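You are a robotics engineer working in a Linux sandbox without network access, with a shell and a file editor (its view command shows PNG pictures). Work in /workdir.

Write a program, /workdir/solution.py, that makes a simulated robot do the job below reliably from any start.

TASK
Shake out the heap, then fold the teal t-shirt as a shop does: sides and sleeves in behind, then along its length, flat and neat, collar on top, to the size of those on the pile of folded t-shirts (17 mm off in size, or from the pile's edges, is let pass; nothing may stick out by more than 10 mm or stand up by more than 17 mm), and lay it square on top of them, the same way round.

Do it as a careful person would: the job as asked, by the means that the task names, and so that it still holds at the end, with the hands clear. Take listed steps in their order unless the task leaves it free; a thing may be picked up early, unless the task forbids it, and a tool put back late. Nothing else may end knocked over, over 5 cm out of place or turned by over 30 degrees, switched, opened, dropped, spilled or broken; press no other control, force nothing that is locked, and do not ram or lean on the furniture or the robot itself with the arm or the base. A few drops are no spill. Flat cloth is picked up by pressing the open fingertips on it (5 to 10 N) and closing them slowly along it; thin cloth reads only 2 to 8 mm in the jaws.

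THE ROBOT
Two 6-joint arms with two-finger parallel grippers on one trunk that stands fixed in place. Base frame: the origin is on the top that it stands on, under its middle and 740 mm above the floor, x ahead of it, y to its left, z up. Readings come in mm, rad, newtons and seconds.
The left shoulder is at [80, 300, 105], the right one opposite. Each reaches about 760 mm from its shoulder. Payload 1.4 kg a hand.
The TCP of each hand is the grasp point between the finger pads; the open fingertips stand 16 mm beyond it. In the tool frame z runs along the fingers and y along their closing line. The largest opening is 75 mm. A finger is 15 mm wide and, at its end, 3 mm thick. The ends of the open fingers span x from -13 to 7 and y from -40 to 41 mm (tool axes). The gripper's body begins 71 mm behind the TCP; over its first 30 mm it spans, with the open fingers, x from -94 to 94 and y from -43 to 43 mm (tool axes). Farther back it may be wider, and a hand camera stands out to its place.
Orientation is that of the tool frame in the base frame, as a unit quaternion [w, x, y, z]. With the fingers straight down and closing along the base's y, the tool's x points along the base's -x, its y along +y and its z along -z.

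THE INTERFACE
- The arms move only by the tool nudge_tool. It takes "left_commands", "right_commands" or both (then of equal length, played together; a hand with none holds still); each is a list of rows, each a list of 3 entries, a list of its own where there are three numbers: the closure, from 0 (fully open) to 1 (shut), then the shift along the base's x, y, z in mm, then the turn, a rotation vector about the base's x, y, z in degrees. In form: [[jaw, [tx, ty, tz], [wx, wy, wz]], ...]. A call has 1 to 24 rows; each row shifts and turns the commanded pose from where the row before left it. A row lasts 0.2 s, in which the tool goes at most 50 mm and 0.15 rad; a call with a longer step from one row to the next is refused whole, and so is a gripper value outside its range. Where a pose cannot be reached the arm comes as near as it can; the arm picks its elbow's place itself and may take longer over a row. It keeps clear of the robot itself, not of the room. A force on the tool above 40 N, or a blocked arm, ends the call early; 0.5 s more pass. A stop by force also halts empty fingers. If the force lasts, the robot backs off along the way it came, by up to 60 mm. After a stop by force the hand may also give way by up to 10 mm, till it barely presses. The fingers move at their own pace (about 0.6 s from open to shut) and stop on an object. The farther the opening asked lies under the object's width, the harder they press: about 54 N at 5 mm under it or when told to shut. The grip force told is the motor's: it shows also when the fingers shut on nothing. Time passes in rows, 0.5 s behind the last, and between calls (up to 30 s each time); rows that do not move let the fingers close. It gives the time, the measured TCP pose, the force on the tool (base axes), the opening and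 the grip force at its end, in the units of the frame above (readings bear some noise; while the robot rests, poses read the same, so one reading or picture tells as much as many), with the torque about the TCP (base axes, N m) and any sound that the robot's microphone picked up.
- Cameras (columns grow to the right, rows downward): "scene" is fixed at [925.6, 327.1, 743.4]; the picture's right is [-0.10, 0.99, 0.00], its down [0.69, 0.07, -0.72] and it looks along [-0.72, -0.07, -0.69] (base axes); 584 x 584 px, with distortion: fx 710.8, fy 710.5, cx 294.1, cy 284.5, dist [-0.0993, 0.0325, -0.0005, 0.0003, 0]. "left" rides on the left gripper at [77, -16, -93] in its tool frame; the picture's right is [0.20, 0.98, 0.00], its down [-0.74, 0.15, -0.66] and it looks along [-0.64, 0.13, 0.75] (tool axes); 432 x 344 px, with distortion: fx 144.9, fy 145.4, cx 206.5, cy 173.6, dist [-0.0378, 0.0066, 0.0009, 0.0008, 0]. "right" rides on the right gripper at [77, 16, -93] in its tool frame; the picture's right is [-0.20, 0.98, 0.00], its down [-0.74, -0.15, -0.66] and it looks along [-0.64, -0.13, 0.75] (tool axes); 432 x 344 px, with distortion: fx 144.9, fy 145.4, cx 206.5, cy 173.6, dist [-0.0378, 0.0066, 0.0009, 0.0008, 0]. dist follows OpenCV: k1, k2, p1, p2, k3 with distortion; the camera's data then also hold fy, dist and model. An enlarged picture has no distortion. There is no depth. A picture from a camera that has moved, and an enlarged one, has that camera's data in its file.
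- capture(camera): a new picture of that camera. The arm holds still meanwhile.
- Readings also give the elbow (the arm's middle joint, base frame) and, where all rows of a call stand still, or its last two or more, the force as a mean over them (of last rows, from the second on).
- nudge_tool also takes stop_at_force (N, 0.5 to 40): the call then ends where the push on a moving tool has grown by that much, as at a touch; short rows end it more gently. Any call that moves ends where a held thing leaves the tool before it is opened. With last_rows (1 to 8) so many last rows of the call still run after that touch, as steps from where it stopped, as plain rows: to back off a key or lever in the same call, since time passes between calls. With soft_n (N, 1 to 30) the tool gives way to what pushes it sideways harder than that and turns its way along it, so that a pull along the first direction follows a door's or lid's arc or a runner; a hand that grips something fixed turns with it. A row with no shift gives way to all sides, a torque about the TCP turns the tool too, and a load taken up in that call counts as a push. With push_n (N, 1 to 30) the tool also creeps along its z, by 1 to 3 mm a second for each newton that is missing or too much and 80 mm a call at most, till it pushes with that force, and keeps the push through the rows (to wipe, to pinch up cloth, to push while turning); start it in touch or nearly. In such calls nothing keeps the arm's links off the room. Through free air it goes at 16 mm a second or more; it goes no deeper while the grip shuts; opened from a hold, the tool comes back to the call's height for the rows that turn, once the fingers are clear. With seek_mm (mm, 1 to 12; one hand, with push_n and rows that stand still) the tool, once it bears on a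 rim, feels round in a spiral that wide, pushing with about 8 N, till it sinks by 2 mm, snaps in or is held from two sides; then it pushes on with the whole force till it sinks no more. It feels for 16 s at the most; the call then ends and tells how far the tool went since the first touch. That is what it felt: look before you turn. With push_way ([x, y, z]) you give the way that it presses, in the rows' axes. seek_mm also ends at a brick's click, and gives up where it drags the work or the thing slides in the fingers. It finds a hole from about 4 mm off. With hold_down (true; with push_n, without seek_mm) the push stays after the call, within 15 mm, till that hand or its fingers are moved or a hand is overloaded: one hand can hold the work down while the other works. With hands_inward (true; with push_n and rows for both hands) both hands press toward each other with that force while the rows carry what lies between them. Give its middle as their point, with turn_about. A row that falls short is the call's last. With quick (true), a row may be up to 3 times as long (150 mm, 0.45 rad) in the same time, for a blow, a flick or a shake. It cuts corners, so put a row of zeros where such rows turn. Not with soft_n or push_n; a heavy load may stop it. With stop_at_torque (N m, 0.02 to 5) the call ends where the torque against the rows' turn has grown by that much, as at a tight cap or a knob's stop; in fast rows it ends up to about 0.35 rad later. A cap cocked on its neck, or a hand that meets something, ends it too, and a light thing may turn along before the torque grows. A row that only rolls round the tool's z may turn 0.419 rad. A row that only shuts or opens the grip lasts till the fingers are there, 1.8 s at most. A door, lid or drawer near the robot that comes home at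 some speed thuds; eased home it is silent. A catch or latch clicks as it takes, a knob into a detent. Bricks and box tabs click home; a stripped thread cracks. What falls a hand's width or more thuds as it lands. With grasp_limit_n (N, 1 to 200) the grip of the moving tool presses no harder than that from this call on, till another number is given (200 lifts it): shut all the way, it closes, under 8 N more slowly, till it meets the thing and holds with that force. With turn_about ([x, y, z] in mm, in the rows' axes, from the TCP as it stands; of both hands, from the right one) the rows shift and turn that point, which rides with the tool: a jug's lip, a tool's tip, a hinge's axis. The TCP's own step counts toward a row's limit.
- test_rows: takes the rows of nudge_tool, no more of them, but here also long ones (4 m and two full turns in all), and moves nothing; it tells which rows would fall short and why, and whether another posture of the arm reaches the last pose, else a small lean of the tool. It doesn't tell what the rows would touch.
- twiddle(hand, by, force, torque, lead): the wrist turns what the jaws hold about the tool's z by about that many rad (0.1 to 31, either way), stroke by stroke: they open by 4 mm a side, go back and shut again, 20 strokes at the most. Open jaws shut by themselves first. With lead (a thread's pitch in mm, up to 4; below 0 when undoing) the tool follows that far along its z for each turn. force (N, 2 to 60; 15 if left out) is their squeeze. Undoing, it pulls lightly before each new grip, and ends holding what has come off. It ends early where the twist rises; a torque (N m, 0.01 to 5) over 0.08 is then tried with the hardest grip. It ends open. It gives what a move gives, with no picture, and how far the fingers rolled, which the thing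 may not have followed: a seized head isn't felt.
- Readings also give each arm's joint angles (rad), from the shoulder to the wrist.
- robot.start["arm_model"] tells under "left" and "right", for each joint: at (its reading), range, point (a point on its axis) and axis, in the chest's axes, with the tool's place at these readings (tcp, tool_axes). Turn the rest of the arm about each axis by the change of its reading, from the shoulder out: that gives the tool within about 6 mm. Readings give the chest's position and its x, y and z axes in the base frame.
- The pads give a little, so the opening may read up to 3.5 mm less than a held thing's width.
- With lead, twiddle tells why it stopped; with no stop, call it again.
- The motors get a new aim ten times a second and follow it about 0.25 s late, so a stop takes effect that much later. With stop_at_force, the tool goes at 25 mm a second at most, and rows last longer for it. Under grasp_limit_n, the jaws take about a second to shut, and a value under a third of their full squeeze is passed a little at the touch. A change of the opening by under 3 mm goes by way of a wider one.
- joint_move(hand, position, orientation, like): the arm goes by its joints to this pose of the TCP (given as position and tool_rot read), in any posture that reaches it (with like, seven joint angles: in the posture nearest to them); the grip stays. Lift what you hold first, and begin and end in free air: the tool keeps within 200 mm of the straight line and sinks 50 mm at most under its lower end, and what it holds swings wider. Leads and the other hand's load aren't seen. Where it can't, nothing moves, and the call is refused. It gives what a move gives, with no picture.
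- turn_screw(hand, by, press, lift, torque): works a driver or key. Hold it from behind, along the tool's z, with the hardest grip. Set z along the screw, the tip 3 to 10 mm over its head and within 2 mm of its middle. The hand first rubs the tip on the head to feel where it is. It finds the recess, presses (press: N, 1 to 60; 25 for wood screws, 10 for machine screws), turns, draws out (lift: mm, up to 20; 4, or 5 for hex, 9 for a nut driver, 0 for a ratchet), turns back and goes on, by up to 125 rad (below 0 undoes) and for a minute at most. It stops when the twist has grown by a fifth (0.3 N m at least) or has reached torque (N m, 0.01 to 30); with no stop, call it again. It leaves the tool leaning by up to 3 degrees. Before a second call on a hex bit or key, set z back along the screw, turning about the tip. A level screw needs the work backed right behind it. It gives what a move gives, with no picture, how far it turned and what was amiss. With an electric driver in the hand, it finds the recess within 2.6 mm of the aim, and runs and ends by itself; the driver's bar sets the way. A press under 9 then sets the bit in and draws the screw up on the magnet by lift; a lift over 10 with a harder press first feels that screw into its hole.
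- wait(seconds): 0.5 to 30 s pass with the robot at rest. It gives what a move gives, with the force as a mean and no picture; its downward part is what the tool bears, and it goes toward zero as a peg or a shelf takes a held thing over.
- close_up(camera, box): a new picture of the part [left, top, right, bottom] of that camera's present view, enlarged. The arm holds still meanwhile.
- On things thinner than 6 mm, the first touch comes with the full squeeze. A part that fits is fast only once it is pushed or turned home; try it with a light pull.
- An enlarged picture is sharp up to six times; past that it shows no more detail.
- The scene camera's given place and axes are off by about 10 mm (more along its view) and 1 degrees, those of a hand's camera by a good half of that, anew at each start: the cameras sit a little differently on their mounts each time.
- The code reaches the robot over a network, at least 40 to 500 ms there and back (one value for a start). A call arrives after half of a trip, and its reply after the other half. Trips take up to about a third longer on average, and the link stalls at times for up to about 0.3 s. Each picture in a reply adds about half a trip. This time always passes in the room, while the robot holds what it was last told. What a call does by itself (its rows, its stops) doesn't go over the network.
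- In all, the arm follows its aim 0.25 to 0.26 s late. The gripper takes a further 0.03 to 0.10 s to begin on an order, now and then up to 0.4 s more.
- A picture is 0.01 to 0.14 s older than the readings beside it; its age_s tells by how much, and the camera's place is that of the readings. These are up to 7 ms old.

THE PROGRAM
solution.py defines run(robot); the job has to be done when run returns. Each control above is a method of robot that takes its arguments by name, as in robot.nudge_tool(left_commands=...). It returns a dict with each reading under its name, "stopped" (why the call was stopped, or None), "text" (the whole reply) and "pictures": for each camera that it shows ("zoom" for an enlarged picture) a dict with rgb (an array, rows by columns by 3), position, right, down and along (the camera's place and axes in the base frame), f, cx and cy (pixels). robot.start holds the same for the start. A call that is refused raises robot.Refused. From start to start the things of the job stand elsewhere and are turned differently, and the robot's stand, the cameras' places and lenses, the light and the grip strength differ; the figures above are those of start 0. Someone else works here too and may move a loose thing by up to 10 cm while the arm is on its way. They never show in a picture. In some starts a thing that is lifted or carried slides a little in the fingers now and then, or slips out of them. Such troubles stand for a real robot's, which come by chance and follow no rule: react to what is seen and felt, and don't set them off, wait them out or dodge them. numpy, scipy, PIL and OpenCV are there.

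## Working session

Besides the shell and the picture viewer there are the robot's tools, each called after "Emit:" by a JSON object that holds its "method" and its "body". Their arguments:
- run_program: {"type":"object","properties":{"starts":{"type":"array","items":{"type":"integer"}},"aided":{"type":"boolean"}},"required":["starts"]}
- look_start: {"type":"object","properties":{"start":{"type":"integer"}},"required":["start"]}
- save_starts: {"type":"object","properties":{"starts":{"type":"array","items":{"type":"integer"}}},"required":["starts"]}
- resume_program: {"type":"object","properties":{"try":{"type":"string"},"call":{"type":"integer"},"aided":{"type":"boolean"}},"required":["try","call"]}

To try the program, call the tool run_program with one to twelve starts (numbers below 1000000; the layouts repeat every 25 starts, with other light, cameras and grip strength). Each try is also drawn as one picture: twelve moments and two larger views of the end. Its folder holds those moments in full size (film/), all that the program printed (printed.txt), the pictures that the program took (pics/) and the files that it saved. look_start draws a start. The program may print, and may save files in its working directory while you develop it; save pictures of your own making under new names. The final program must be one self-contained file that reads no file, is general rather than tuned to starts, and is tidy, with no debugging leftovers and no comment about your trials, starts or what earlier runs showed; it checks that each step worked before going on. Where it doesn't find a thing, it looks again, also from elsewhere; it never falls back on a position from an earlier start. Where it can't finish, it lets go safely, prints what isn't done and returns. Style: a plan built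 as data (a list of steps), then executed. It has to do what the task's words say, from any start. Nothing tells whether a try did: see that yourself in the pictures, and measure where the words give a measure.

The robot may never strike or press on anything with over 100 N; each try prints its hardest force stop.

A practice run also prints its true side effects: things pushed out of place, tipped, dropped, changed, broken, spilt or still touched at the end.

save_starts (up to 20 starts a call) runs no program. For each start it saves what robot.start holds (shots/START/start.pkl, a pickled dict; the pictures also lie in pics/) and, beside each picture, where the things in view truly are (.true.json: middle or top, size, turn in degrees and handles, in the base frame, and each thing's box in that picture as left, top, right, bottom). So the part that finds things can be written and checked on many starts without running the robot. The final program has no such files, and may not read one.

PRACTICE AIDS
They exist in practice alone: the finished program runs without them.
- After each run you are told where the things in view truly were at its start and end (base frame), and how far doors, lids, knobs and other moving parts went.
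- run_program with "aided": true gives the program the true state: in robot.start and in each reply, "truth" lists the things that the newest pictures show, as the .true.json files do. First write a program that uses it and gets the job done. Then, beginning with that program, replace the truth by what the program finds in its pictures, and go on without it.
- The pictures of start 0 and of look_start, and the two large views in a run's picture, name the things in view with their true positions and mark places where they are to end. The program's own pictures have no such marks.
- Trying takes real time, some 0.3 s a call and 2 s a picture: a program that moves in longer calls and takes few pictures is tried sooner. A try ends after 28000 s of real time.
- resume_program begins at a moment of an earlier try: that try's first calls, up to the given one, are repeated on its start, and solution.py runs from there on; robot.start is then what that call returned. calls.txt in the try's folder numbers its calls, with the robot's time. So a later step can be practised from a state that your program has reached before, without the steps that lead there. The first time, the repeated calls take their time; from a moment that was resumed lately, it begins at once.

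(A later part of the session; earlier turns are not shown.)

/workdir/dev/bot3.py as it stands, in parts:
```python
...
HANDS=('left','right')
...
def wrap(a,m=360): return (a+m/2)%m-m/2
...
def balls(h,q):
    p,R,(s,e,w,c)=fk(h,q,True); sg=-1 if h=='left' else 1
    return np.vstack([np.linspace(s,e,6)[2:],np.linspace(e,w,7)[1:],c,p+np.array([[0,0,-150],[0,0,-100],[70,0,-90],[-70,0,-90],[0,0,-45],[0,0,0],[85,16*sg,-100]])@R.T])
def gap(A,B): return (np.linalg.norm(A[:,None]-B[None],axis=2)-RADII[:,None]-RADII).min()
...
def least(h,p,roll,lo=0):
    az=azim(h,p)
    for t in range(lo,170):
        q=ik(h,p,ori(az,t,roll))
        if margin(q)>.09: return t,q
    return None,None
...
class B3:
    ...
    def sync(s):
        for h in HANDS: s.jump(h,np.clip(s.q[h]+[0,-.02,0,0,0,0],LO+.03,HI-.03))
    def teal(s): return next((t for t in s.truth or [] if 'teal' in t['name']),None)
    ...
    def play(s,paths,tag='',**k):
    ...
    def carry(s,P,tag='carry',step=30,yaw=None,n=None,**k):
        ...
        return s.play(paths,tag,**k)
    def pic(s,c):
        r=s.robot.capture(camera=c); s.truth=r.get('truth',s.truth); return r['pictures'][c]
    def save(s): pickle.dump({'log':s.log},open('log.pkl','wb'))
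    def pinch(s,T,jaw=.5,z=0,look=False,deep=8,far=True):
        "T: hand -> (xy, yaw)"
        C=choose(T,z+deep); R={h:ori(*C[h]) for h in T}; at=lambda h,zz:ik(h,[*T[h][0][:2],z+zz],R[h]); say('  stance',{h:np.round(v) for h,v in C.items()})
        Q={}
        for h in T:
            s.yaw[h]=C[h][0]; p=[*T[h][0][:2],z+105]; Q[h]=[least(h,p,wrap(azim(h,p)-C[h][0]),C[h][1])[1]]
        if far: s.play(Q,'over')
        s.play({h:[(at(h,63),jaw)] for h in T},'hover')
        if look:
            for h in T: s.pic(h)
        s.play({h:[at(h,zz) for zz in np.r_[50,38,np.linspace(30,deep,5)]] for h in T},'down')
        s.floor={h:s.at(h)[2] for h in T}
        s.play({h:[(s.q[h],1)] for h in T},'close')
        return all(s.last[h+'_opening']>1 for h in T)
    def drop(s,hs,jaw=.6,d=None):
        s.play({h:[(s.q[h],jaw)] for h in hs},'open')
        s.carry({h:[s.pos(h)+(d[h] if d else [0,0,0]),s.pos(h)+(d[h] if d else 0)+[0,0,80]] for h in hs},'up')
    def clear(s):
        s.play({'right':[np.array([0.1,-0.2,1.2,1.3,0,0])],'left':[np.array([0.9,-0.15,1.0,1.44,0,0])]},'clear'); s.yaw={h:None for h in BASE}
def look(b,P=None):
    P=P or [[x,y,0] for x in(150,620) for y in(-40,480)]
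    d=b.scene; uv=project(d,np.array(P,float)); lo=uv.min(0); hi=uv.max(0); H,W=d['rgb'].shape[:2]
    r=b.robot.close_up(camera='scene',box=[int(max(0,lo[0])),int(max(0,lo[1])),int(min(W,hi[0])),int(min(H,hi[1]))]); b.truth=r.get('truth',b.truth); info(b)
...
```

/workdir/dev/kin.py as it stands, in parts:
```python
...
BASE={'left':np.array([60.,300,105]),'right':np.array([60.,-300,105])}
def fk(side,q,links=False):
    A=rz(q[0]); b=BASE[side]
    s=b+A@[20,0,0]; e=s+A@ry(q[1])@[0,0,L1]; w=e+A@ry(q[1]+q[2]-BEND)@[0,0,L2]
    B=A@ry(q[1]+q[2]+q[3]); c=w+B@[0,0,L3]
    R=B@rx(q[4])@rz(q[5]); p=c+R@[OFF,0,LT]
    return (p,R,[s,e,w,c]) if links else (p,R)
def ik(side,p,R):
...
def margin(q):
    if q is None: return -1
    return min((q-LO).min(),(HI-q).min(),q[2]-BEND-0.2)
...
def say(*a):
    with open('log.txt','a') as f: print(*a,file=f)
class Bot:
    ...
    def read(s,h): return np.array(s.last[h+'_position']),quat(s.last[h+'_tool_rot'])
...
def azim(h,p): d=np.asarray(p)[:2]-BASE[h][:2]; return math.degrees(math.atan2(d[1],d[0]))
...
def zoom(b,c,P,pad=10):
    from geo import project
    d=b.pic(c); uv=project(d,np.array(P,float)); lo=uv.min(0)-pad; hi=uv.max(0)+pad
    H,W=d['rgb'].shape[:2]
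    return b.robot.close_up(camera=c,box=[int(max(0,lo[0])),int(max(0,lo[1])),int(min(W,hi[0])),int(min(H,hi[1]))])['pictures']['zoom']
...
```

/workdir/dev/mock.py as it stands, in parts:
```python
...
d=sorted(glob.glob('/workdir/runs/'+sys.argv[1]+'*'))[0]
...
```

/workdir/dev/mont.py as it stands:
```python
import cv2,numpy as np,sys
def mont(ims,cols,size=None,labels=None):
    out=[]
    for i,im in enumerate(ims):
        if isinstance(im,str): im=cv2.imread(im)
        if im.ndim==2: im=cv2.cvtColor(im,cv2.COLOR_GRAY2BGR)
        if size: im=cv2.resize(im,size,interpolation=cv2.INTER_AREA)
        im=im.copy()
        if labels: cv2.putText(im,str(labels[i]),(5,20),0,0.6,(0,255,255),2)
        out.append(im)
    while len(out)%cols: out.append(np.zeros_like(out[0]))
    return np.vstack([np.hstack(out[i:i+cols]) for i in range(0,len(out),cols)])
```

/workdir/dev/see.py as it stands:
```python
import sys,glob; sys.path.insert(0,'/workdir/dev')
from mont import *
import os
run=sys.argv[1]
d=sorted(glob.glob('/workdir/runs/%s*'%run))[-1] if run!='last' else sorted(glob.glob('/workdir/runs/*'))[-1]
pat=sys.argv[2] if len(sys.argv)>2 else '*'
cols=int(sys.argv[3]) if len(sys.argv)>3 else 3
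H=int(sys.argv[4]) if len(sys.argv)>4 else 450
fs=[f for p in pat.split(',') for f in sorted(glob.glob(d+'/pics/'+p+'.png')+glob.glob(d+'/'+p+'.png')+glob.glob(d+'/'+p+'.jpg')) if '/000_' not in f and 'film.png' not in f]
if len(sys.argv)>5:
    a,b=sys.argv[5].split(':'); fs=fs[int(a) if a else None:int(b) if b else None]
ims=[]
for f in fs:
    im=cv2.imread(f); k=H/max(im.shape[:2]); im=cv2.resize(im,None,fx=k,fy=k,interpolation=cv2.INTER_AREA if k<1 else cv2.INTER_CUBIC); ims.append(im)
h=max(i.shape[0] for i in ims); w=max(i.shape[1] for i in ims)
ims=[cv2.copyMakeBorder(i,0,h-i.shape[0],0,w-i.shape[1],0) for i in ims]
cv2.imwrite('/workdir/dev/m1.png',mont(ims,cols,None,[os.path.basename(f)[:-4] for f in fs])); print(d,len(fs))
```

```bash
cd /workdir; grep -v -E "^(  gap|jump|over|hover|clear|up)" runs/021_start8/log.txt; tail -1 runs/021_start8/calls.txt; python dev/see.py last '*zoom' 3 520 -6:
```

```text
  stance {'left': array([3., 3.]), 'right': array([ 3., 39.])}
down t=212.6 r10 | l 492,418,18 e -1,0,10 F 2,0,6 op 37.9 | r 527,75,25 e 11,7,17 F 2,3,8 op 36.7  
close t=214.1 r11 | l 492,420,18 e 0,2,10 F 2,1,6 op 3.1 | r 528,77,24 e 12,9,16 F 1,1,4 op 1.7  
lift t=217.5 r23 | l 349,409,160 e 1,-1,0 F 2,0,2 op 3.1 | r 374,64,157 e 3,4,-3 F 3,3,2 op 1.7  
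    [[[305,19,8],[406,51,87],[400,391,37],[292,332,1]],[344,444,75],[[460,76,2],[349,454,130],[236,385,8],[305,19,8]]] 0.43 156.0
lay t=221.5 r20 | l 494,415,28 e 1,-3,4 F -5,-1,0 op 3.1 | r 518,70,31 e 2,2,7 F -2,0,0 op 1.7  
    [[[302,18,3],[511,56,2],[439,386,1],[294,333,1]],[409,447,2],[[544,57,7],[530,430,20],[249,397,12],[302,18,3]]] 0.75 26.0
open t=223.2 r9 | l 494,415,29 e 1,-3,5 F -2,-1,0 op 37.3 | r 522,74,34 e 6,6,10 F -5,-4,-1 op 38.0  
    [[[302,18,2],[517,52,2],[438,386,1],[294,333,1]],[405,451,2],[[551,53,2],[532,433,21],[240,387,8],[302,18,2]]] 0.77 26.0
  stance {'left': array([93.,  0.]), 'right': array([93.,  0.])}
down t=234.5 r10 | l 304,409,17 e -2,1,9 F 0,0,9 op 37.3 | r 326,42,20 e -2,-3,12 F 1,4,10 op 38.0  
close t=237.1 r23 | l 305,408,16 e -1,0,8 F -2,2,10 op 3.3 | r 326,42,19 e -2,-2,11 F -2,-2,6 op 2.9  
lift t=240.0 r21 | l 452,413,164 e 1,-3,4 F -2,-2,-2 op 3.3 | r 473,53,163 e 0,-1,3 F -3,-1,0 op 3.4  
    [[[473,38,131],[516,53,2],[438,386,1],[416,366,29]],[455,461,65],[[550,54,2],[528,436,21],[461,481,13],[446,55,12]]] 0.33 165.0
lay t=243.9 r24 | l 305,408,22 e -1,0,-2 F 2,0,1 op 3.3 | r 330,44,24 e 2,-1,0 F 4,2,4 op 3.4  
    [[[347,20,2],[516,54,2],[437,385,1],[398,357,1]],[388,457,2],[[550,54,2],[523,438,21],[309,438,4],[335,20,2]]] 0.64 30.0
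open t=245.4 r8 | l 306,409,22 e 0,1,-2 F 2,1,1 op 37.1 | r 329,46,24 e 1,1,0 F 2,2,1 op 37.2  
    [[[358,21,2],[516,54,2],[438,385,1],[398,357,1]],[390,458,2],[[550,54,2],[524,437,21],[298,422,13],[337,24,4]]] 0.64 29.0
127 250.2 s close_up
/workdir/runs/021_start8 6
```

View /workdir/dev/m1.png

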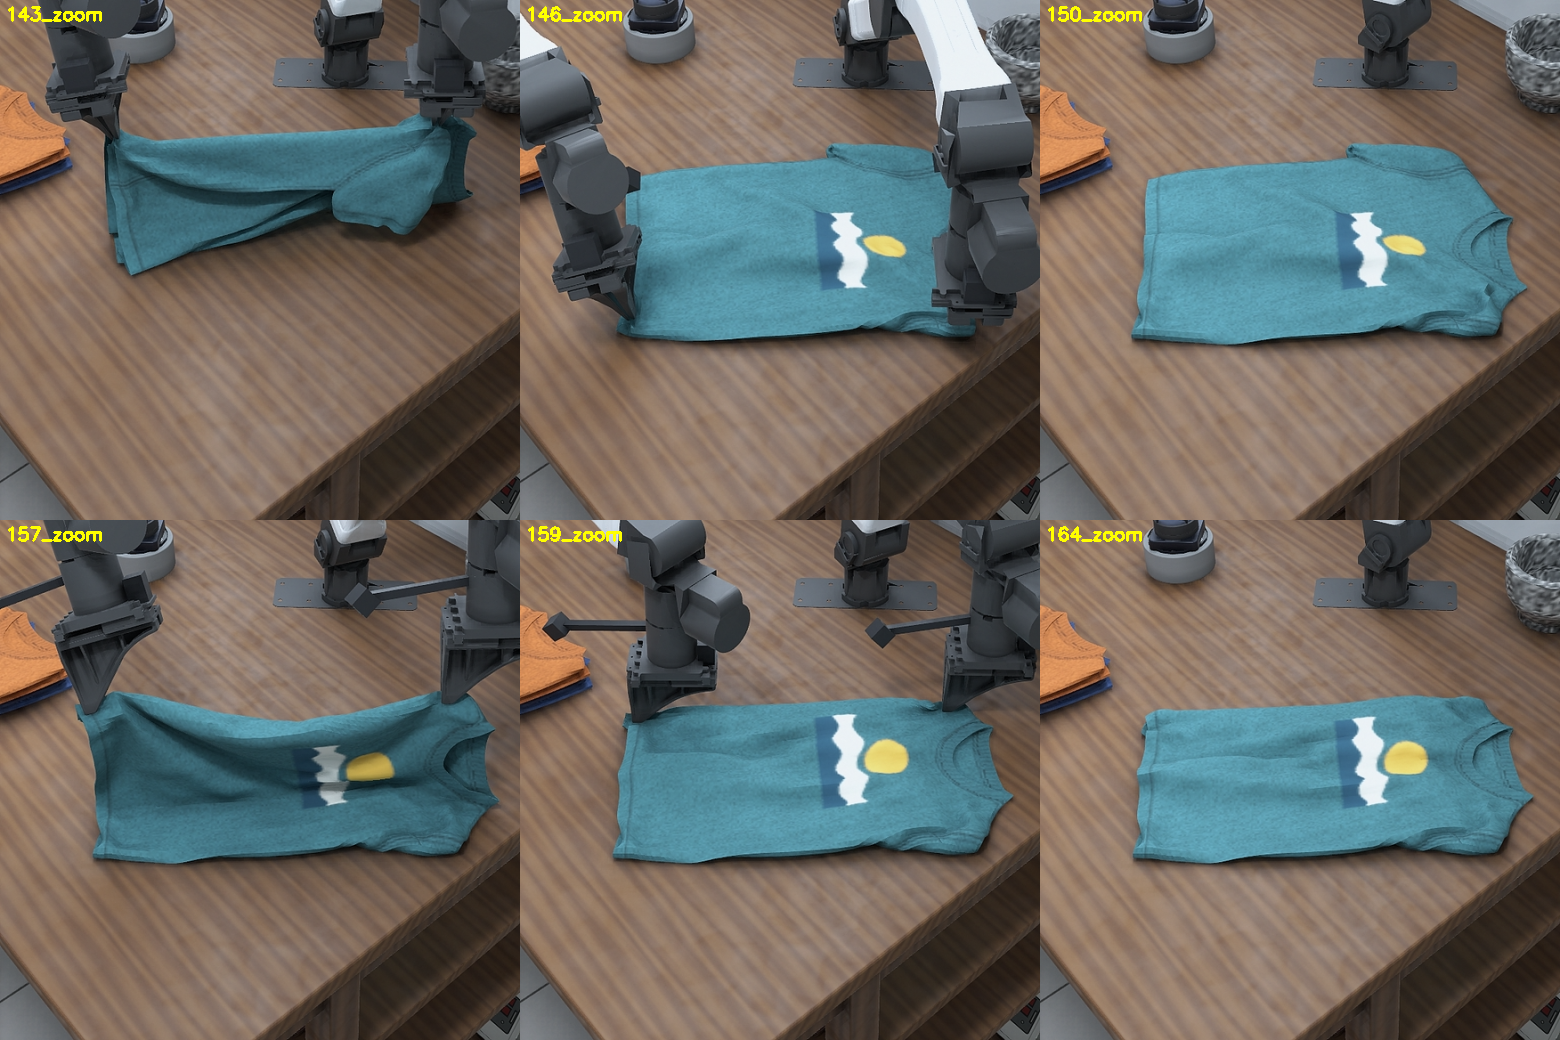

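```bash
cd /workdir; cat > solution.py <<'EOF'
import sys,os; sys.path.insert(0,'/workdir/dev')
from bot3 import *
def run(robot):
    b=B3(robot); b.scene=pickle.load(open('/workdir/shots/8/start.pkl','rb'))['pictures']['scene']; b.sync()
    P={'left':np.array([520,256.]),'right':np.array([333,244.])}
    if not b.pinch({h:(P[h],3) for h in P}): raise SystemExit
    Z=np.array([0,0,1.]); u=np.array([-.06,1,0]); G={h:np.r_[P[h],0] for h in P}
    b.carry({h:[G[h]+u*40+Z*120,G[h]+Z*230-u*30,G[h]+Z*290-u*120] for h in P},'lift',step=20); look(b)
    c=np.array([278,-161,42.]); a=math.radians(44); w=np.array([math.cos(a),math.sin(a),0]); u=np.array([-w[1],w[0],0]); S={'left':1,'right':-1}
    at=lambda h,s,z:c+w*S[h]*96+u*s+Z*z
    b.carry({h:[at(h,125,275)] for h in P},'move',step=25,yaw={'left':-40,'right':45})
    box=[[x,y,z] for x in(130,430) for y in(-320,50) for z in (0,200)]; look(b,box)
    b.carry({h:[at(h,125,235),at(h,-80,60),at(h,-108,30)] for h in P},'lay',step=15); look(b,box)
    b.drop(HANDS,jaw=.5); b.play({'left':[np.array([0.3,-0.15,1.0,1.44,0,0])],'right':[np.array([0.18,-0.31,1.07,1.44,-0.2,1.95])]}); look(b,box)
    zoom(b,'right',[c+w*i*140+u*j*160 for i in(-1,1) for j in(-1,1)]); say(b.teal())
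    b.save()
EOF
python dev/mock.py 021 40 2>&1| grep -E "stance|gap|ok|Err"
```

```text
  gap 40
  stance {'left': array([ 3., 33.]), 'right': array([33., 42
  gap 35
  gap 37
  gap 69
  gap 70
mock ok
```

Emit:
{"method": "resume_program", "body": {"try": "021_start8", "call": 127, "aided": true}}

```text
start 8: the program ran to its end; ended at 286 s after 18 calls; force stops 0; side effects: none; picture: runs/022_start8/film.png
truly, at the start (base frame, mm): teal t-shirt middle [490.0, 146.0, 32.0], its own corners (two of the hem, then the upper outer ends) [[430.0, 198.0, 1.0], [488.0, 154.0, 1.0], [455.0, 42.0, 1.0], [505.0, 239.0, 1.0]], the middle of its top edge [533.0, 71.0, 5.0], 20% lying open; folded orange t-shirt middle [278.0, -161.0, 31.0], turned 44.0 degrees; folded blue t-shirt middle [270.0, -155.0, 10.0], turned 42.0 degrees; lid middle [212.0, 622.0, 126.0], turned 45.0 degrees; pickle crock middle [212.0, 622.0, 61.0], turned 45.0 degrees; stone mortar middle [99.0, 523.0, 45.0], turned 45.0 degrees
truly, at the end (base frame, mm): teal t-shirt middle [287.0, -200.0, 41.0], its own corners (two of the hem, then the upper outer ends) [[151.0, -264.0, 6.0], [300.0, -70.0, 43.0], [310.0, -102.0, 57.0], [193.0, -212.0, 42.0]], the middle of its top edge [212.0, -99.0, 46.0], 39% lying open; lid middle [212.0, 622.0, 126.0], turned 45.0 degrees; folded orange t-shirt middle [278.0, -161.0, 31.0], turned 44.0 degrees; pickle crock middle [212.0, 622.0, 61.0], turned 45.0 degrees; stone mortar middle [99.0, 523.0, 45.0], turned 45.0 degrees; folded blue t-shirt middle [270.0, -155.0, 10.0], turned 42.0 degrees
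```

```bash
cd /workdir; grep -v -E "^(  gap|jump|hover|clear|up)" runs/022_start8/log.txt; tail -1 runs/022_start8/calls.txt; python dev/see.py last '*zoom' 3 520 -5:
```

```text
  stance {'left': array([ 3., 33.]), 'right': array([33., 42.])}
over t=256.4 r5 | l 513,252,103 e -7,-4,-2 F 0,2,1 op 37.4 | r 329,246,105 e -4,2,0 F -2,-6,-2 op 37.2  
down t=260.4 r20 | l 524,253,16 e 4,-3,8 F -1,0,3 op 37.4 | r 339,255,31 e 6,11,23 F 0,1,6 op 37.3  
close t=262.4 r18 | l 526,253,16 e 6,-3,8 F 0,1,4 op 3.3 | r 338,256,30 e 6,12,22 F 1,-1,3 op 3.1  
lift t=267.2 r52 | l 527,134,283 e 0,-2,-7 F 3,-1,2 op 3.3 | r 345,126,298 e 4,2,8 F -3,-3,-4 op 3.1  
    [[[286,53,90],[553,93,78],[509,120,125],[363,92,109]],[428,146,59],[[557,82,81],[573,139,141],[310,167,117],[291,43,95]]] 0.18 283.0
move t=271.1 r31 | l 259,-6,314 e -1,-2,-3 F 0,-3,1 op 3.3 | r 125,-141,317 e 3,-3,0 F 0,2,1 op 3.1  
    [[[106,-211,111],[271,-47,106],[229,-29,151],[157,-141,135]],[175,-69,84],[[307,-45,142],[243,-1,299],[72,-106,149],[117,-214,114]]] 0.14 310.0
lay t=277.1 r45 | l 419,-174,79 e -3,-2,7 F -3,2,0 op 3.3 | r 289,-299,71 e 5,6,-1 F 1,1,1 op 3.1  
    [[[151,-265,7],[300,-71,44],[310,-103,58],[194,-214,43]],[213,-99,48],[[432,-193,66],[312,-52,42],[137,-230,20],[267,-336,43]]] 0.37 77.0
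open t=278.8 r11 | l 429,-175,82 e 7,-3,10 F -2,3,-1 op 37.2 | r 290,-301,70 e 6,5,-2 F 0,0,1 op 38.1  
 t=284.7 r6 | l 322,388,386 e -1,7,5 F 1,0,2 op 37.2 | r 298,-181,459 e -3,1,4 F 0,0,-1 op 38.1  
    [[[151,-264,6],[300,-70,43],[310,-102,57],[193,-212,42]],[212,-99,46],[[280,-346,28],[436,-185,50],[310,-51,41],[136,-231,18]]] 0.39 76.0
{'name': 'teal t-shirt', 'centre': [287.0, -200.0, 41.0], 'corners': [[280.0, -346.0, 28.0], [436.0, -185.0, 50.0], [310.0, -51.0, 41.0], [136.0, -231.0, 18.0]], 'top_z': 76.0, 'own_corners': [[151.0, -264.0, 6.0], [300.0, -70.0, 43.0], [310.0, -102.0, 57.0], [193.0, -212.0, 42.0]], 'lies_open': 0.39, 'neck': [212.0, -99.0, 46.0]}
145 285.6 s close_up
/workdir/runs/022_start8 5
```

View /workdir/dev/m1.png

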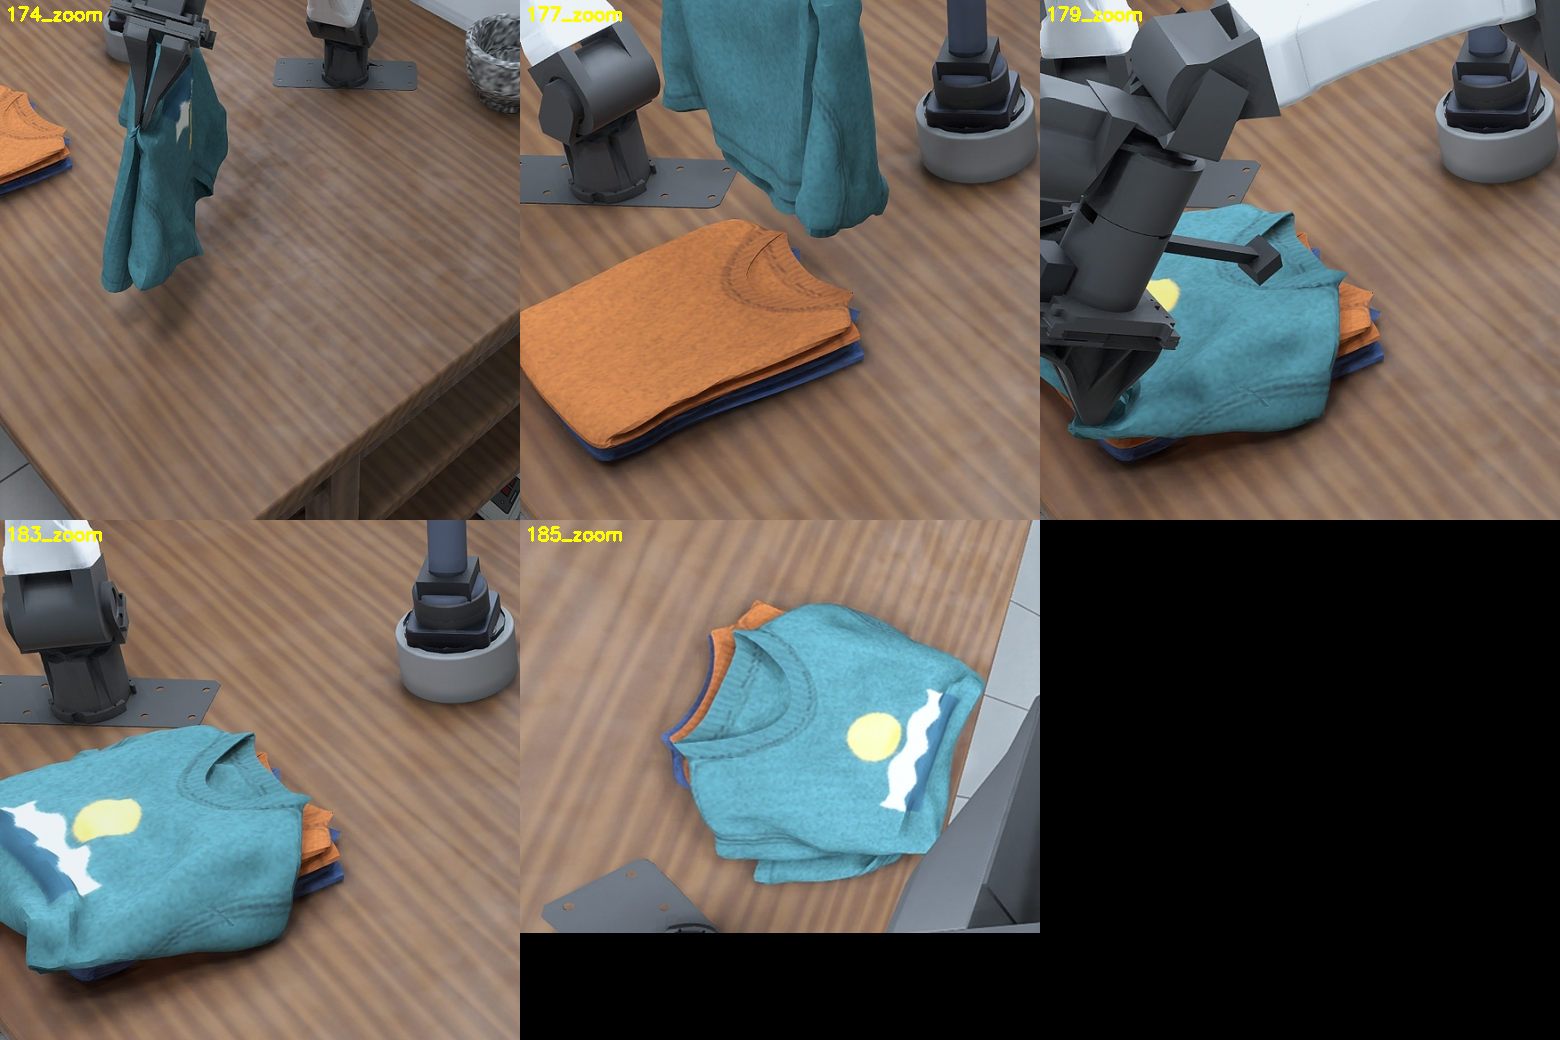

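```bash
cd /workdir; python - <<'EOF'
s=open('dev/bot3.py').read()
s=s.replace("s.play({h:[at(h,zz) for zz in np.r_[50,38,np.linspace(30,deep,5)]] for h in T},'down')",
"low={h:deep-16+16*math.cos(math.radians(C[h][1]))+13*math.sin(math.radians(C[h][1]))+(3 if h=='right' else 0) for h in T}\n        s.play({h:[at(h,zz) for zz in np.r_[50,low[h]+28,np.linspace(low[h]+20,low[h],5)]] for h in T},'down')")
open('dev/bot3.py','w').write(s)
EOF
cat > solution.py <<'EOF'
import sys,os; sys.path.insert(0,'/workdir/dev')
from bot3 import *
Z=np.array([0,0,1.])
def run(robot):
    b=B3(robot); b.scene=pickle.load(open('/workdir/shots/8/start.pkl','rb'))['pictures']['scene']; b.sync()
    P={'left':np.array([488,420.]),'right':np.array([508,70.])}
    if not b.pinch({h:(P[h],93) for h in P}): return
    Y={'left':405,'right':35}
    b.carry({h:[[330,Y[h],200],[330,Y[h],370]] for h in P},'lift'); look(b)
    b.carry({h:[[240,Y[h],345],[240,Y[h],300],[440,Y[h],70],[475,Y[h],24]] for h in P},'lay',step=22); look(b)
    b.drop(HANDS,jaw=.5); b.clear(); look(b)
    t=b.teal(); C=np.array(t['own_corners'])[:,:2]; N=np.array(t['neck'][:2])
    P={'left':np.array([N[0]-90,408.]),'right':np.array([C[0,0]+60,C[0,1]+14])}; say(P)
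    if not b.pinch({h:(P[h],90) for h in P}): return
    u=np.array([1.,0,0]); G={h:np.r_[P[h],0]+[0,8 if h=='left' else -8,0] for h in P}; H=160
    b.carry({h:[G[h]+u*(H-15)+Z*H] for h in P},'lift',step=20); look(b)
    b.carry({h:[G[h]+u*(H-40)+Z*(H-25),G[h]+u*25+Z*50,G[h]+Z*24] for h in P},'lay',step=15)
    b.drop(HANDS,jaw=.5); b.clear(); look(b); b.save()
EOF
python dev/mock.py 020 40 2>&1| grep -E "stance|gap|ok|Err"
```

```text
  gap 235
  stance {'left': array([93.,  0.]), 'right': array([83., 39
  gap 194
  gap 198
  gap 203
  gap 180
  stance {'left': array([90.,  0.]), 'right': array([90.,  0
  gap 182
  gap 196
  gap 196
mock ok
```

Emit:
{"method": "resume_program", "body": {"try": "020_start8", "call": 101, "aided": true}}

```text
start 8: the program ran to its end; ended at 253 s after 25 calls; force stops 0; side effects: none; picture: runs/023_start8/film.png
truly, at the start (base frame, mm): teal t-shirt middle [490.0, 146.0, 32.0], its own corners (two of the hem, then the upper outer ends) [[430.0, 198.0, 1.0], [488.0, 154.0, 1.0], [455.0, 42.0, 1.0], [505.0, 239.0, 1.0]], the middle of its top edge [533.0, 71.0, 5.0], 20% lying open; folded orange t-shirt middle [278.0, -161.0, 31.0], turned 44.0 degrees; folded blue t-shirt middle [270.0, -155.0, 10.0], turned 42.0 degrees; lid middle [212.0, 622.0, 126.0], turned 45.0 degrees; pickle crock middle [212.0, 622.0, 61.0], turned 45.0 degrees; stone mortar middle [99.0, 523.0, 45.0], turned 45.0 degrees
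truly, at the end (base frame, mm): teal t-shirt middle [411.0, 232.0, 8.0], its own corners (two of the hem, then the upper outer ends) [[376.0, 5.0, 2.0], [494.0, 36.0, 2.0], [379.0, 352.0, 1.0], [407.0, 333.0, 5.0]], the middle of its top edge [399.0, 425.0, 2.0], 52% lying open; lid middle [212.0, 622.0, 126.0], turned 45.0 degrees; folded orange t-shirt middle [278.0, -161.0, 31.0], turned 44.0 degrees; pickle crock middle [212.0, 622.0, 61.0], turned 45.0 degrees; folded blue t-shirt middle [270.0, -155.0, 10.0], turned 42.0 degrees; stone mortar middle [99.0, 523.0, 45.0], turned 45.0 degrees
```

```bash
cd /workdir; grep -v -E "^(  gap|jump|over|hover|clear|up|open)" runs/023_start8/log.txt; tail -1 runs/023_start8/calls.txt; python dev/see.py last '*zoom' 3 450 -5:
```

```text
  stance {'left': array([93.,  0.]), 'right': array([83., 39.])}
down t=212.4 r10 | l 489,421,17 e 1,1,9 F 1,1,5 op 37.9 | r 510,74,28 e 2,4,12 F 4,2,6 op 37.1  
close t=214.2 r13 | l 489,421,16 e 1,1,8 F -1,0,6 op 2.8 | r 511,76,27 e 3,6,12 F 4,2,4 op 3.1  
lift t=218.8 r38 | l 329,406,367 e -1,1,-3 F 1,0,-1 op 2.8 | r 327,37,372 e -3,2,2 F 0,1,-1 op 3.1  
    [[[337,19,122],[372,37,330],[348,369,230],[307,345,36]],[335,443,273],[[372,37,330],[337,449,234],[325,453,222],[334,16,167]]] 0.16 371.0
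lay t=224.4 r35 | l 479,404,27 e 4,-1,3 F -3,-1,-1 op 2.7 | r 473,33,27 e -2,-2,3 F -2,-1,5 op 3.1  
    [[[271,3,2],[489,30,1],[381,351,1],[225,326,1]],[416,432,2],[[504,31,12],[490,422,10],[217,359,16],[271,3,2]]] 0.71 28.0
    [[[271,3,2],[494,34,2],[381,351,1],[225,326,1]],[416,432,2],[[516,36,7],[497,423,21],[217,359,16],[271,3,2]]] 0.74 31.0
{'left': array([326., 408.]), 'right': array([331.,  17.])}
  stance {'left': array([90.,  0.]), 'right': array([90.,  0.])}
down t=237.5 r12 | l 325,409,16 e -1,1,9 F 0,0,7 op 37.8 | r 330,18,19 e 0,1,8 F 1,2,6 op 37.1  
close t=239.7 r21 | l 326,408,16 e 0,0,8 F -1,2,10 op 3.1 | r 330,17,19 e -1,0,8 F 0,2,8 op 3.5  
lift t=242.6 r27 | l 471,411,164 e 0,-5,4 F -3,-1,-1 op 3.1 | r 474,9,145 e -2,0,-15 F 4,4,0 op 3.5  
    [[[474,10,76],[493,36,2],[379,352,1],[412,338,26]],[471,435,68],[[503,11,118],[511,424,10],[472,451,18],[464,12,27]]] 0.24 161.0
lay t=246.5 r33 | l 324,414,21 e -2,-2,-3 F 2,0,0 op 3.1 | r 334,12,25 e 3,3,1 F 2,2,2 op 3.5  
    [[[376,5,2],[494,36,2],[379,352,1],[407,333,5]],[399,425,2],[[515,37,8],[502,418,13],[317,415,17],[341,-3,13]]] 0.52 29.0
126 252.6 s close_up
/workdir/runs/023_start8 5
```

View /workdir/dev/m1.png

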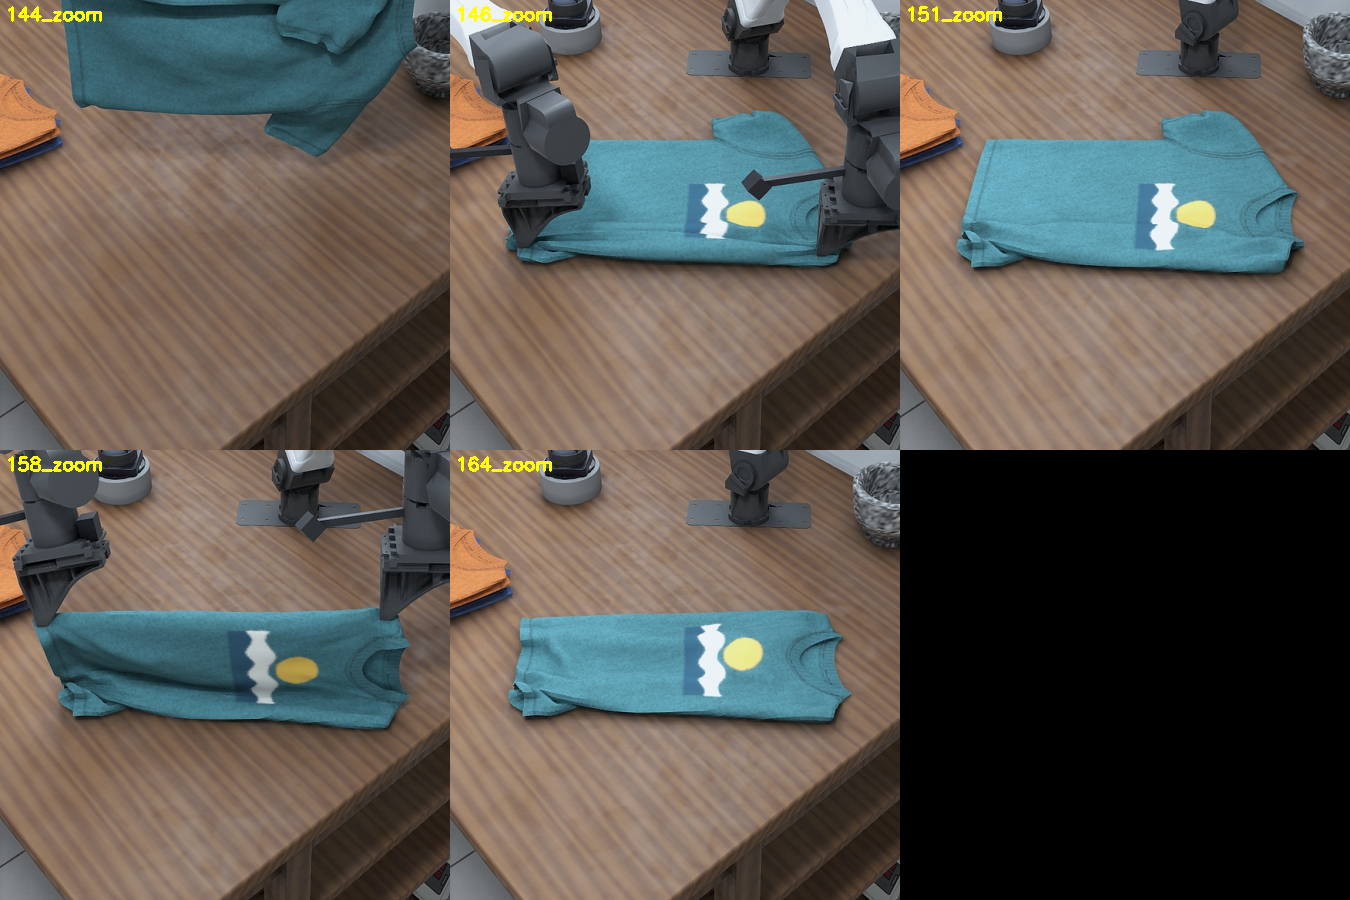

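```bash
cd /workdir; cat > solution.py <<'EOF'
import sys,os; sys.path.insert(0,'/workdir/dev')
from bot3 import *
def run(robot):
    b=B3(robot); b.scene=pickle.load(open('/workdir/shots/8/start.pkl','rb'))['pictures']['scene']; b.sync()
    Z=np.array([0,0,1.])
    P={'left':np.array([492,232.]),'right':np.array([329,224.])}
    if not b.pinch({'left':(P['left'],-60),'right':(P['right'],60)},jaw=.35,look=True): raise SystemExit
    u=np.array([-.03,1,0]); G={h:np.r_[P[h],0] for h in P}
    b.carry({h:[G[h]+u*10+Z*120,G[h]+Z*230-u*50,G[h]+Z*290-u*140] for h in P},'lift',step=20); look(b)
    c=np.array([278,-161,42.]); a=math.radians(44); w=np.array([math.cos(a),math.sin(a),0]); u=np.array([-w[1],w[0],0]); S={'left':1,'right':-1}
    at=lambda h,s,z:c+w*S[h]*84+u*s+Z*z
    b.carry({h:[at(h,125,265)] for h in P},'move',step=25,yaw={'left':-40,'right':80})
    box=[[x,y,z] for x in(130,430) for y in(-320,50) for z in (0,200)]; look(b,box)
    b.carry({h:[at(h,125,225),at(h,-65,60),at(h,-93,30)] for h in P},'lay',step=15); look(b,box)
    b.drop(HANDS,jaw=.5); b.play({'left':[np.array([0.3,-0.15,1.0,1.44,0,0])],'right':[np.array([0.18,-0.31,1.07,1.44,-0.2,1.95])]}); look(b,box)
    zoom(b,'right',[c+w*i*140+u*j*160 for i in(-1,1) for j in(-1,1)]); say(b.teal())
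    b.save()
EOF
python dev/mock.py 023 40 2>&1| grep -E "stance|gap|ok|Err"
```

```text
  gap 70
  stance {'left': array([-60.,  30.]), 'right': array([60., 
  gap 45
  gap 76
  gap 69
  gap 70
mock ok
```

Emit:
{"method": "resume_program", "body": {"try": "023_start8", "call": 126, "aided": true}}

```text
start 8: the program crashed; ended at 259 s after 3 calls; force stops 0; side effects: none; picture: runs/024_start8/film.png
truly, at the start (base frame, mm): teal t-shirt middle [490.0, 146.0, 32.0], its own corners (two of the hem, then the upper outer ends) [[430.0, 198.0, 1.0], [488.0, 154.0, 1.0], [455.0, 42.0, 1.0], [505.0, 239.0, 1.0]], the middle of its top edge [533.0, 71.0, 5.0], 20% lying open; folded orange t-shirt middle [278.0, -161.0, 31.0], turned 44.0 degrees; folded blue t-shirt middle [270.0, -155.0, 10.0], turned 42.0 degrees; lid middle [212.0, 622.0, 126.0], turned 45.0 degrees; pickle crock middle [212.0, 622.0, 61.0], turned 45.0 degrees; stone mortar middle [99.0, 523.0, 45.0], turned 45.0 degrees
truly, at the end (base frame, mm): teal t-shirt middle [411.0, 232.0, 8.0], its own corners (two of the hem, then the upper outer ends) [[376.0, 5.0, 2.0], [494.0, 36.0, 2.0], [379.0, 352.0, 1.0], [407.0, 333.0, 5.0]], the middle of its top edge [399.0, 425.0, 2.0], 52% lying open; folded orange t-shirt middle [278.0, -161.0, 31.0], turned 44.0 degrees; folded blue t-shirt middle [270.0, -155.0, 10.0], turned 42.0 degrees; lid middle [212.0, 622.0, 126.0], turned 45.0 degrees; pickle crock middle [212.0, 622.0, 61.0], turned 45.0 degrees
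Traceback (most recent call last):
  File "solution.py", line 7, in run
    if not b.pinch({'left':(P['left'],-60),'right':(P['right'],60)},jaw=.35,look=True): raise SystemExit
           ~~~~~~~^^^^^^^^^^^^^^^^^^^^^^^^^^^^^^^^^^^^^^^^^^^^^^^^^^^^^^^^^^^^^^^^^^^^
  File "/workdir/dev/bot3.py", line 143, in pinch
    if far: s.play(Q,'over')
            ~~~~~~^^^^^^^^^^
  File "/workdir/dev/bot3.py", line 111, in play
    s.save(); raise Stop(r['stopped'])
              ^^^^^^^^^^^^^^^^^^^^^^^^
bot3.Stop: stopped in row 15 (left hand): the arm was blocked (arm near the other arm); the commanded pose is now the measured one
```

```bash
cd /workdir; grep -v -E "^(  gap|jump|hover|clear|up|open|\{)" runs/024_start8/log.txt; tail -1 runs/024_start8/calls.txt; python dev/see.py last '*zoom' 3 450 -5:
```

```text
  stance {'left': array([-60.,  30.]), 'right': array([60., 42.])}
over t=258.4 r5 | l 486,302,138 e -6,70,33 F 0,2,-2 op 38.1 | r 384,157,156 e 55,-67,51 F 3,3,1 op 37.3 stopped in row 15 (left hand): the arm was blocked (arm near the other arm); the commanded pose is now the measured one ['left hand out of reach, approached as far as the arm can: row 15 (row 15: the arm would meet the other arm; short by 29.0 mm and 0.105 rad)', 'right hand out of reach, approached as far as the arm can: row 15 (row 15: the arm would meet the other arm; short by 39.0 mm and 0.052 rad)']
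129 258.4 s nudge_tool
/workdir/runs/024_start8 1
```

```bash
cd /workdir; python - <<'EOF'
s=open('dev/bot3.py').read()
s=s.replace("    def pic(s,c):",'''    def travel(s,Q,tag='travel'):
        def tucked(h,q):
            p,R=fk(h,q); a=math.radians(azim(h,p)); r=min(np.hypot(*(p-BASE[h])[:2]),330)
            return least(h,[*(BASE[h][:2]+r*np.array([math.cos(a),math.sin(a)])),max(p[2],150)],math.degrees(q[5]))[1]
        ways={}
        for h in HANDS:
            a=s.q[h]; c=Q.get(h)
            ways[h]=[[a]] if c is None else [[a,c],[a,tucked(h,c),c],[a,tucked(h,a),c],[a,tucked(h,a),tucked(h,c),c]]
            ways[h]=[w for w in ways[h] if all(q is not None for q in w)]
        def spread(w,n=12):
            w=np.array(w); d=np.r_[0,np.cumsum(np.abs(np.diff(w,axis=0)).max(1)+1e-6)]
            return [np.array([np.interp(t,d,w[:,i]) for i in range(6)]) for t in np.linspace(0,d[-1],n+1)],d[-1]
        S={h:[(lambda v:(v[0],v[1],[balls(h,q) for q in v[0]]))(spread(w)) for w in ways[h]] for h in HANDS}
        best=None; n=13; I=list(range(n))
        for a in S['left']:
            for c in S['right']:
                for k,(i,j) in enumerate([(I,I),(I+[n-1]*n,[0]*n+I),([0]*n+I,I+[n-1]*n)]):
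                    g=[gap(a[2][x],c[2][y]) for x,y in zip(i,j)]
                    v=(a[1]+c[1] if k else max(a[1],c[1]))+.2*max(0,min(70,g[0],g[-1])-min(g))
                    if best is None or v<best[0]: best=(v,[a[0][x] for x in i],[c[0][y] for y in j],min(g))
        say('  gap',round(best[3]))
        return s.play({h:[q for q in v[1:]] for h,v in zip(HANDS,best[1:3]) if h in Q},tag)
    def pic(s,c):''')
s=s.replace("Q[h]=[least(h,p,wrap(azim(h,p)-C[h][0]),C[h][1])[1]]","Q[h]=ik(h,p,R[h]) if margin(ik(h,p,R[h]))>.05 else least(h,p,wrap(azim(h,p)-C[h][0]),C[h][1])[1]")
s=s.replace("if far: s.play(Q,'over')","if far: s.travel(Q,'over')").replace("z+105","z+85")
s=s.replace("s.play({'right':[np.array([0.1,-0.2,1.2,1.3,0,0])],'left':[np.array([0.9,-0.15,1.0,1.44,0,0])]},'clear');","s.travel({'right':np.array([0.1,-0.2,1.2,1.3,0,0]),'left':np.array([0.9,-0.15,1.0,1.44,0,0])},'clear');")
open('dev/bot3.py','w').write(s)
EOF
python dev/mock.py 023 40 2>&1| grep -E "stance|gap|ok|Err|over"
```

```text
  gap 70
  stance {'left': array([-60.,  30.]), 'right': array([60., 
  gap 59
over t=257.9 r0 | l 493,227,77 e 1,-5,-8 F 1,-1,0 op 3.0 | r
hover t=258.8 r0 | l 492,235,57 e 0,3,-6 F 1,-1,0 op 3.0 | r
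  gap 45
  gap 76
  gap 69
  gap 70
mock ok
```

Emit:
{"method": "resume_program", "body": {"try": "023_start8", "call": 126, "aided": true}}

```text
start 8: the program ran to its end; ended at 292 s after 20 calls; force stops 0; side effects: none; picture: runs/025_start8/film.png
truly, at the start (base frame, mm): teal t-shirt middle [490.0, 146.0, 32.0], its own corners (two of the hem, then the upper outer ends) [[430.0, 198.0, 1.0], [488.0, 154.0, 1.0], [455.0, 42.0, 1.0], [505.0, 239.0, 1.0]], the middle of its top edge [533.0, 71.0, 5.0], 20% lying open; folded orange t-shirt middle [278.0, -161.0, 31.0], turned 44.0 degrees; folded blue t-shirt middle [270.0, -155.0, 10.0], turned 42.0 degrees; lid middle [212.0, 622.0, 126.0], turned 45.0 degrees; pickle crock middle [212.0, 622.0, 61.0], turned 45.0 degrees; stone mortar middle [99.0, 523.0, 45.0], turned 45.0 degrees
truly, at the end (base frame, mm): teal t-shirt middle [286.0, -180.0, 47.0], its own corners (two of the hem, then the upper outer ends) [[131.0, -237.0, 2.0], [294.0, -40.0, 33.0], [271.0, -75.0, 55.0], [231.0, -172.0, 51.0]], the middle of its top edge [204.0, -110.0, 43.0], 36% lying open; lid middle [212.0, 622.0, 126.0], turned 45.0 degrees; folded orange t-shirt middle [278.0, -161.0, 31.0], turned 44.0 degrees; pickle crock middle [212.0, 622.0, 61.0], turned 45.0 degrees; stone mortar middle [99.0, 523.0, 45.0], turned 45.0 degrees; folded blue t-shirt middle [270.0, -155.0, 10.0], turned 42.0 degrees
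```

```bash
cd /workdir; grep -v -E "^(  gap|jump|hover|clear|up|open|\{)" runs/025_start8/log.txt; tail -1 runs/025_start8/calls.txt; python dev/see.py last '*zoom' 3 450 -5:
```

```text
  stance {'left': array([-60.,  30.]), 'right': array([60., 42.])}
over t=260.3 r5 | l 492,230,85 e 0,-2,0 F 0,0,0 op 38.1 | r 326,225,88 e -3,1,3 F -2,-4,-1 op 37.3  
down t=264.6 r9 | l 494,232,19 e 2,0,6 F 0,0,4 op 48.8 | r 331,229,31 e 2,5,16 F 0,1,2 op 48.3  
close t=267.0 r20 | l 494,231,18 e 2,-1,6 F -1,0,6 op 2.6 | r 335,230,32 e 6,6,16 F 0,-1,3 op 3.6  
lift t=272.9 r42 | l 489,92,297 e -7,0,7 F -3,2,-2 op 2.5 | r 338,82,284 e 4,-2,-6 F 1,2,0 op 3.6  
    [[[363,82,46],[534,51,86],[469,105,125],[395,110,130]],[411,135,107],[[533,42,99],[541,141,142],[312,160,137],[332,67,228]]] 0.16 297.0
move t=276.6 r25 | l 251,-19,302 e 0,-6,-5 F 2,-3,2 op 2.5 | r 133,-128,310 e 3,2,3 F 0,0,1 op 3.4  
    [[[124,-162,84],[306,-41,86],[222,-32,121],[175,-99,142]],[159,-63,111],[[306,-41,86],[253,33,144],[72,-91,152],[140,-188,95]]] 0.16 303.0
lay t=282.6 r45 | l 403,-175,84 e 0,-5,12 F -2,0,1 op 2.5 | r 288,-280,72 e 6,6,0 F 0,1,3 op 3.4  
    [[[130,-236,2],[295,-40,33],[271,-75,55],[233,-173,54]],[204,-111,43],[[279,-317,56],[417,-136,54],[311,-28,39],[129,-235,12]]] 0.35 80.0
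 t=290.8 r7 | l 324,384,381 e 0,3,0 F 0,0,2 op 37.5 | r 304,-182,454 e 2,-1,0 F 0,0,-2 op 37.5  
    [[[131,-237,2],[294,-40,33],[271,-75,55],[231,-172,51]],[204,-110,43],[[282,-320,49],[417,-123,43],[310,-28,38],[130,-237,12]]] 0.36 81.0
146 291.7 s close_up
/workdir/runs/025_start8 5
```

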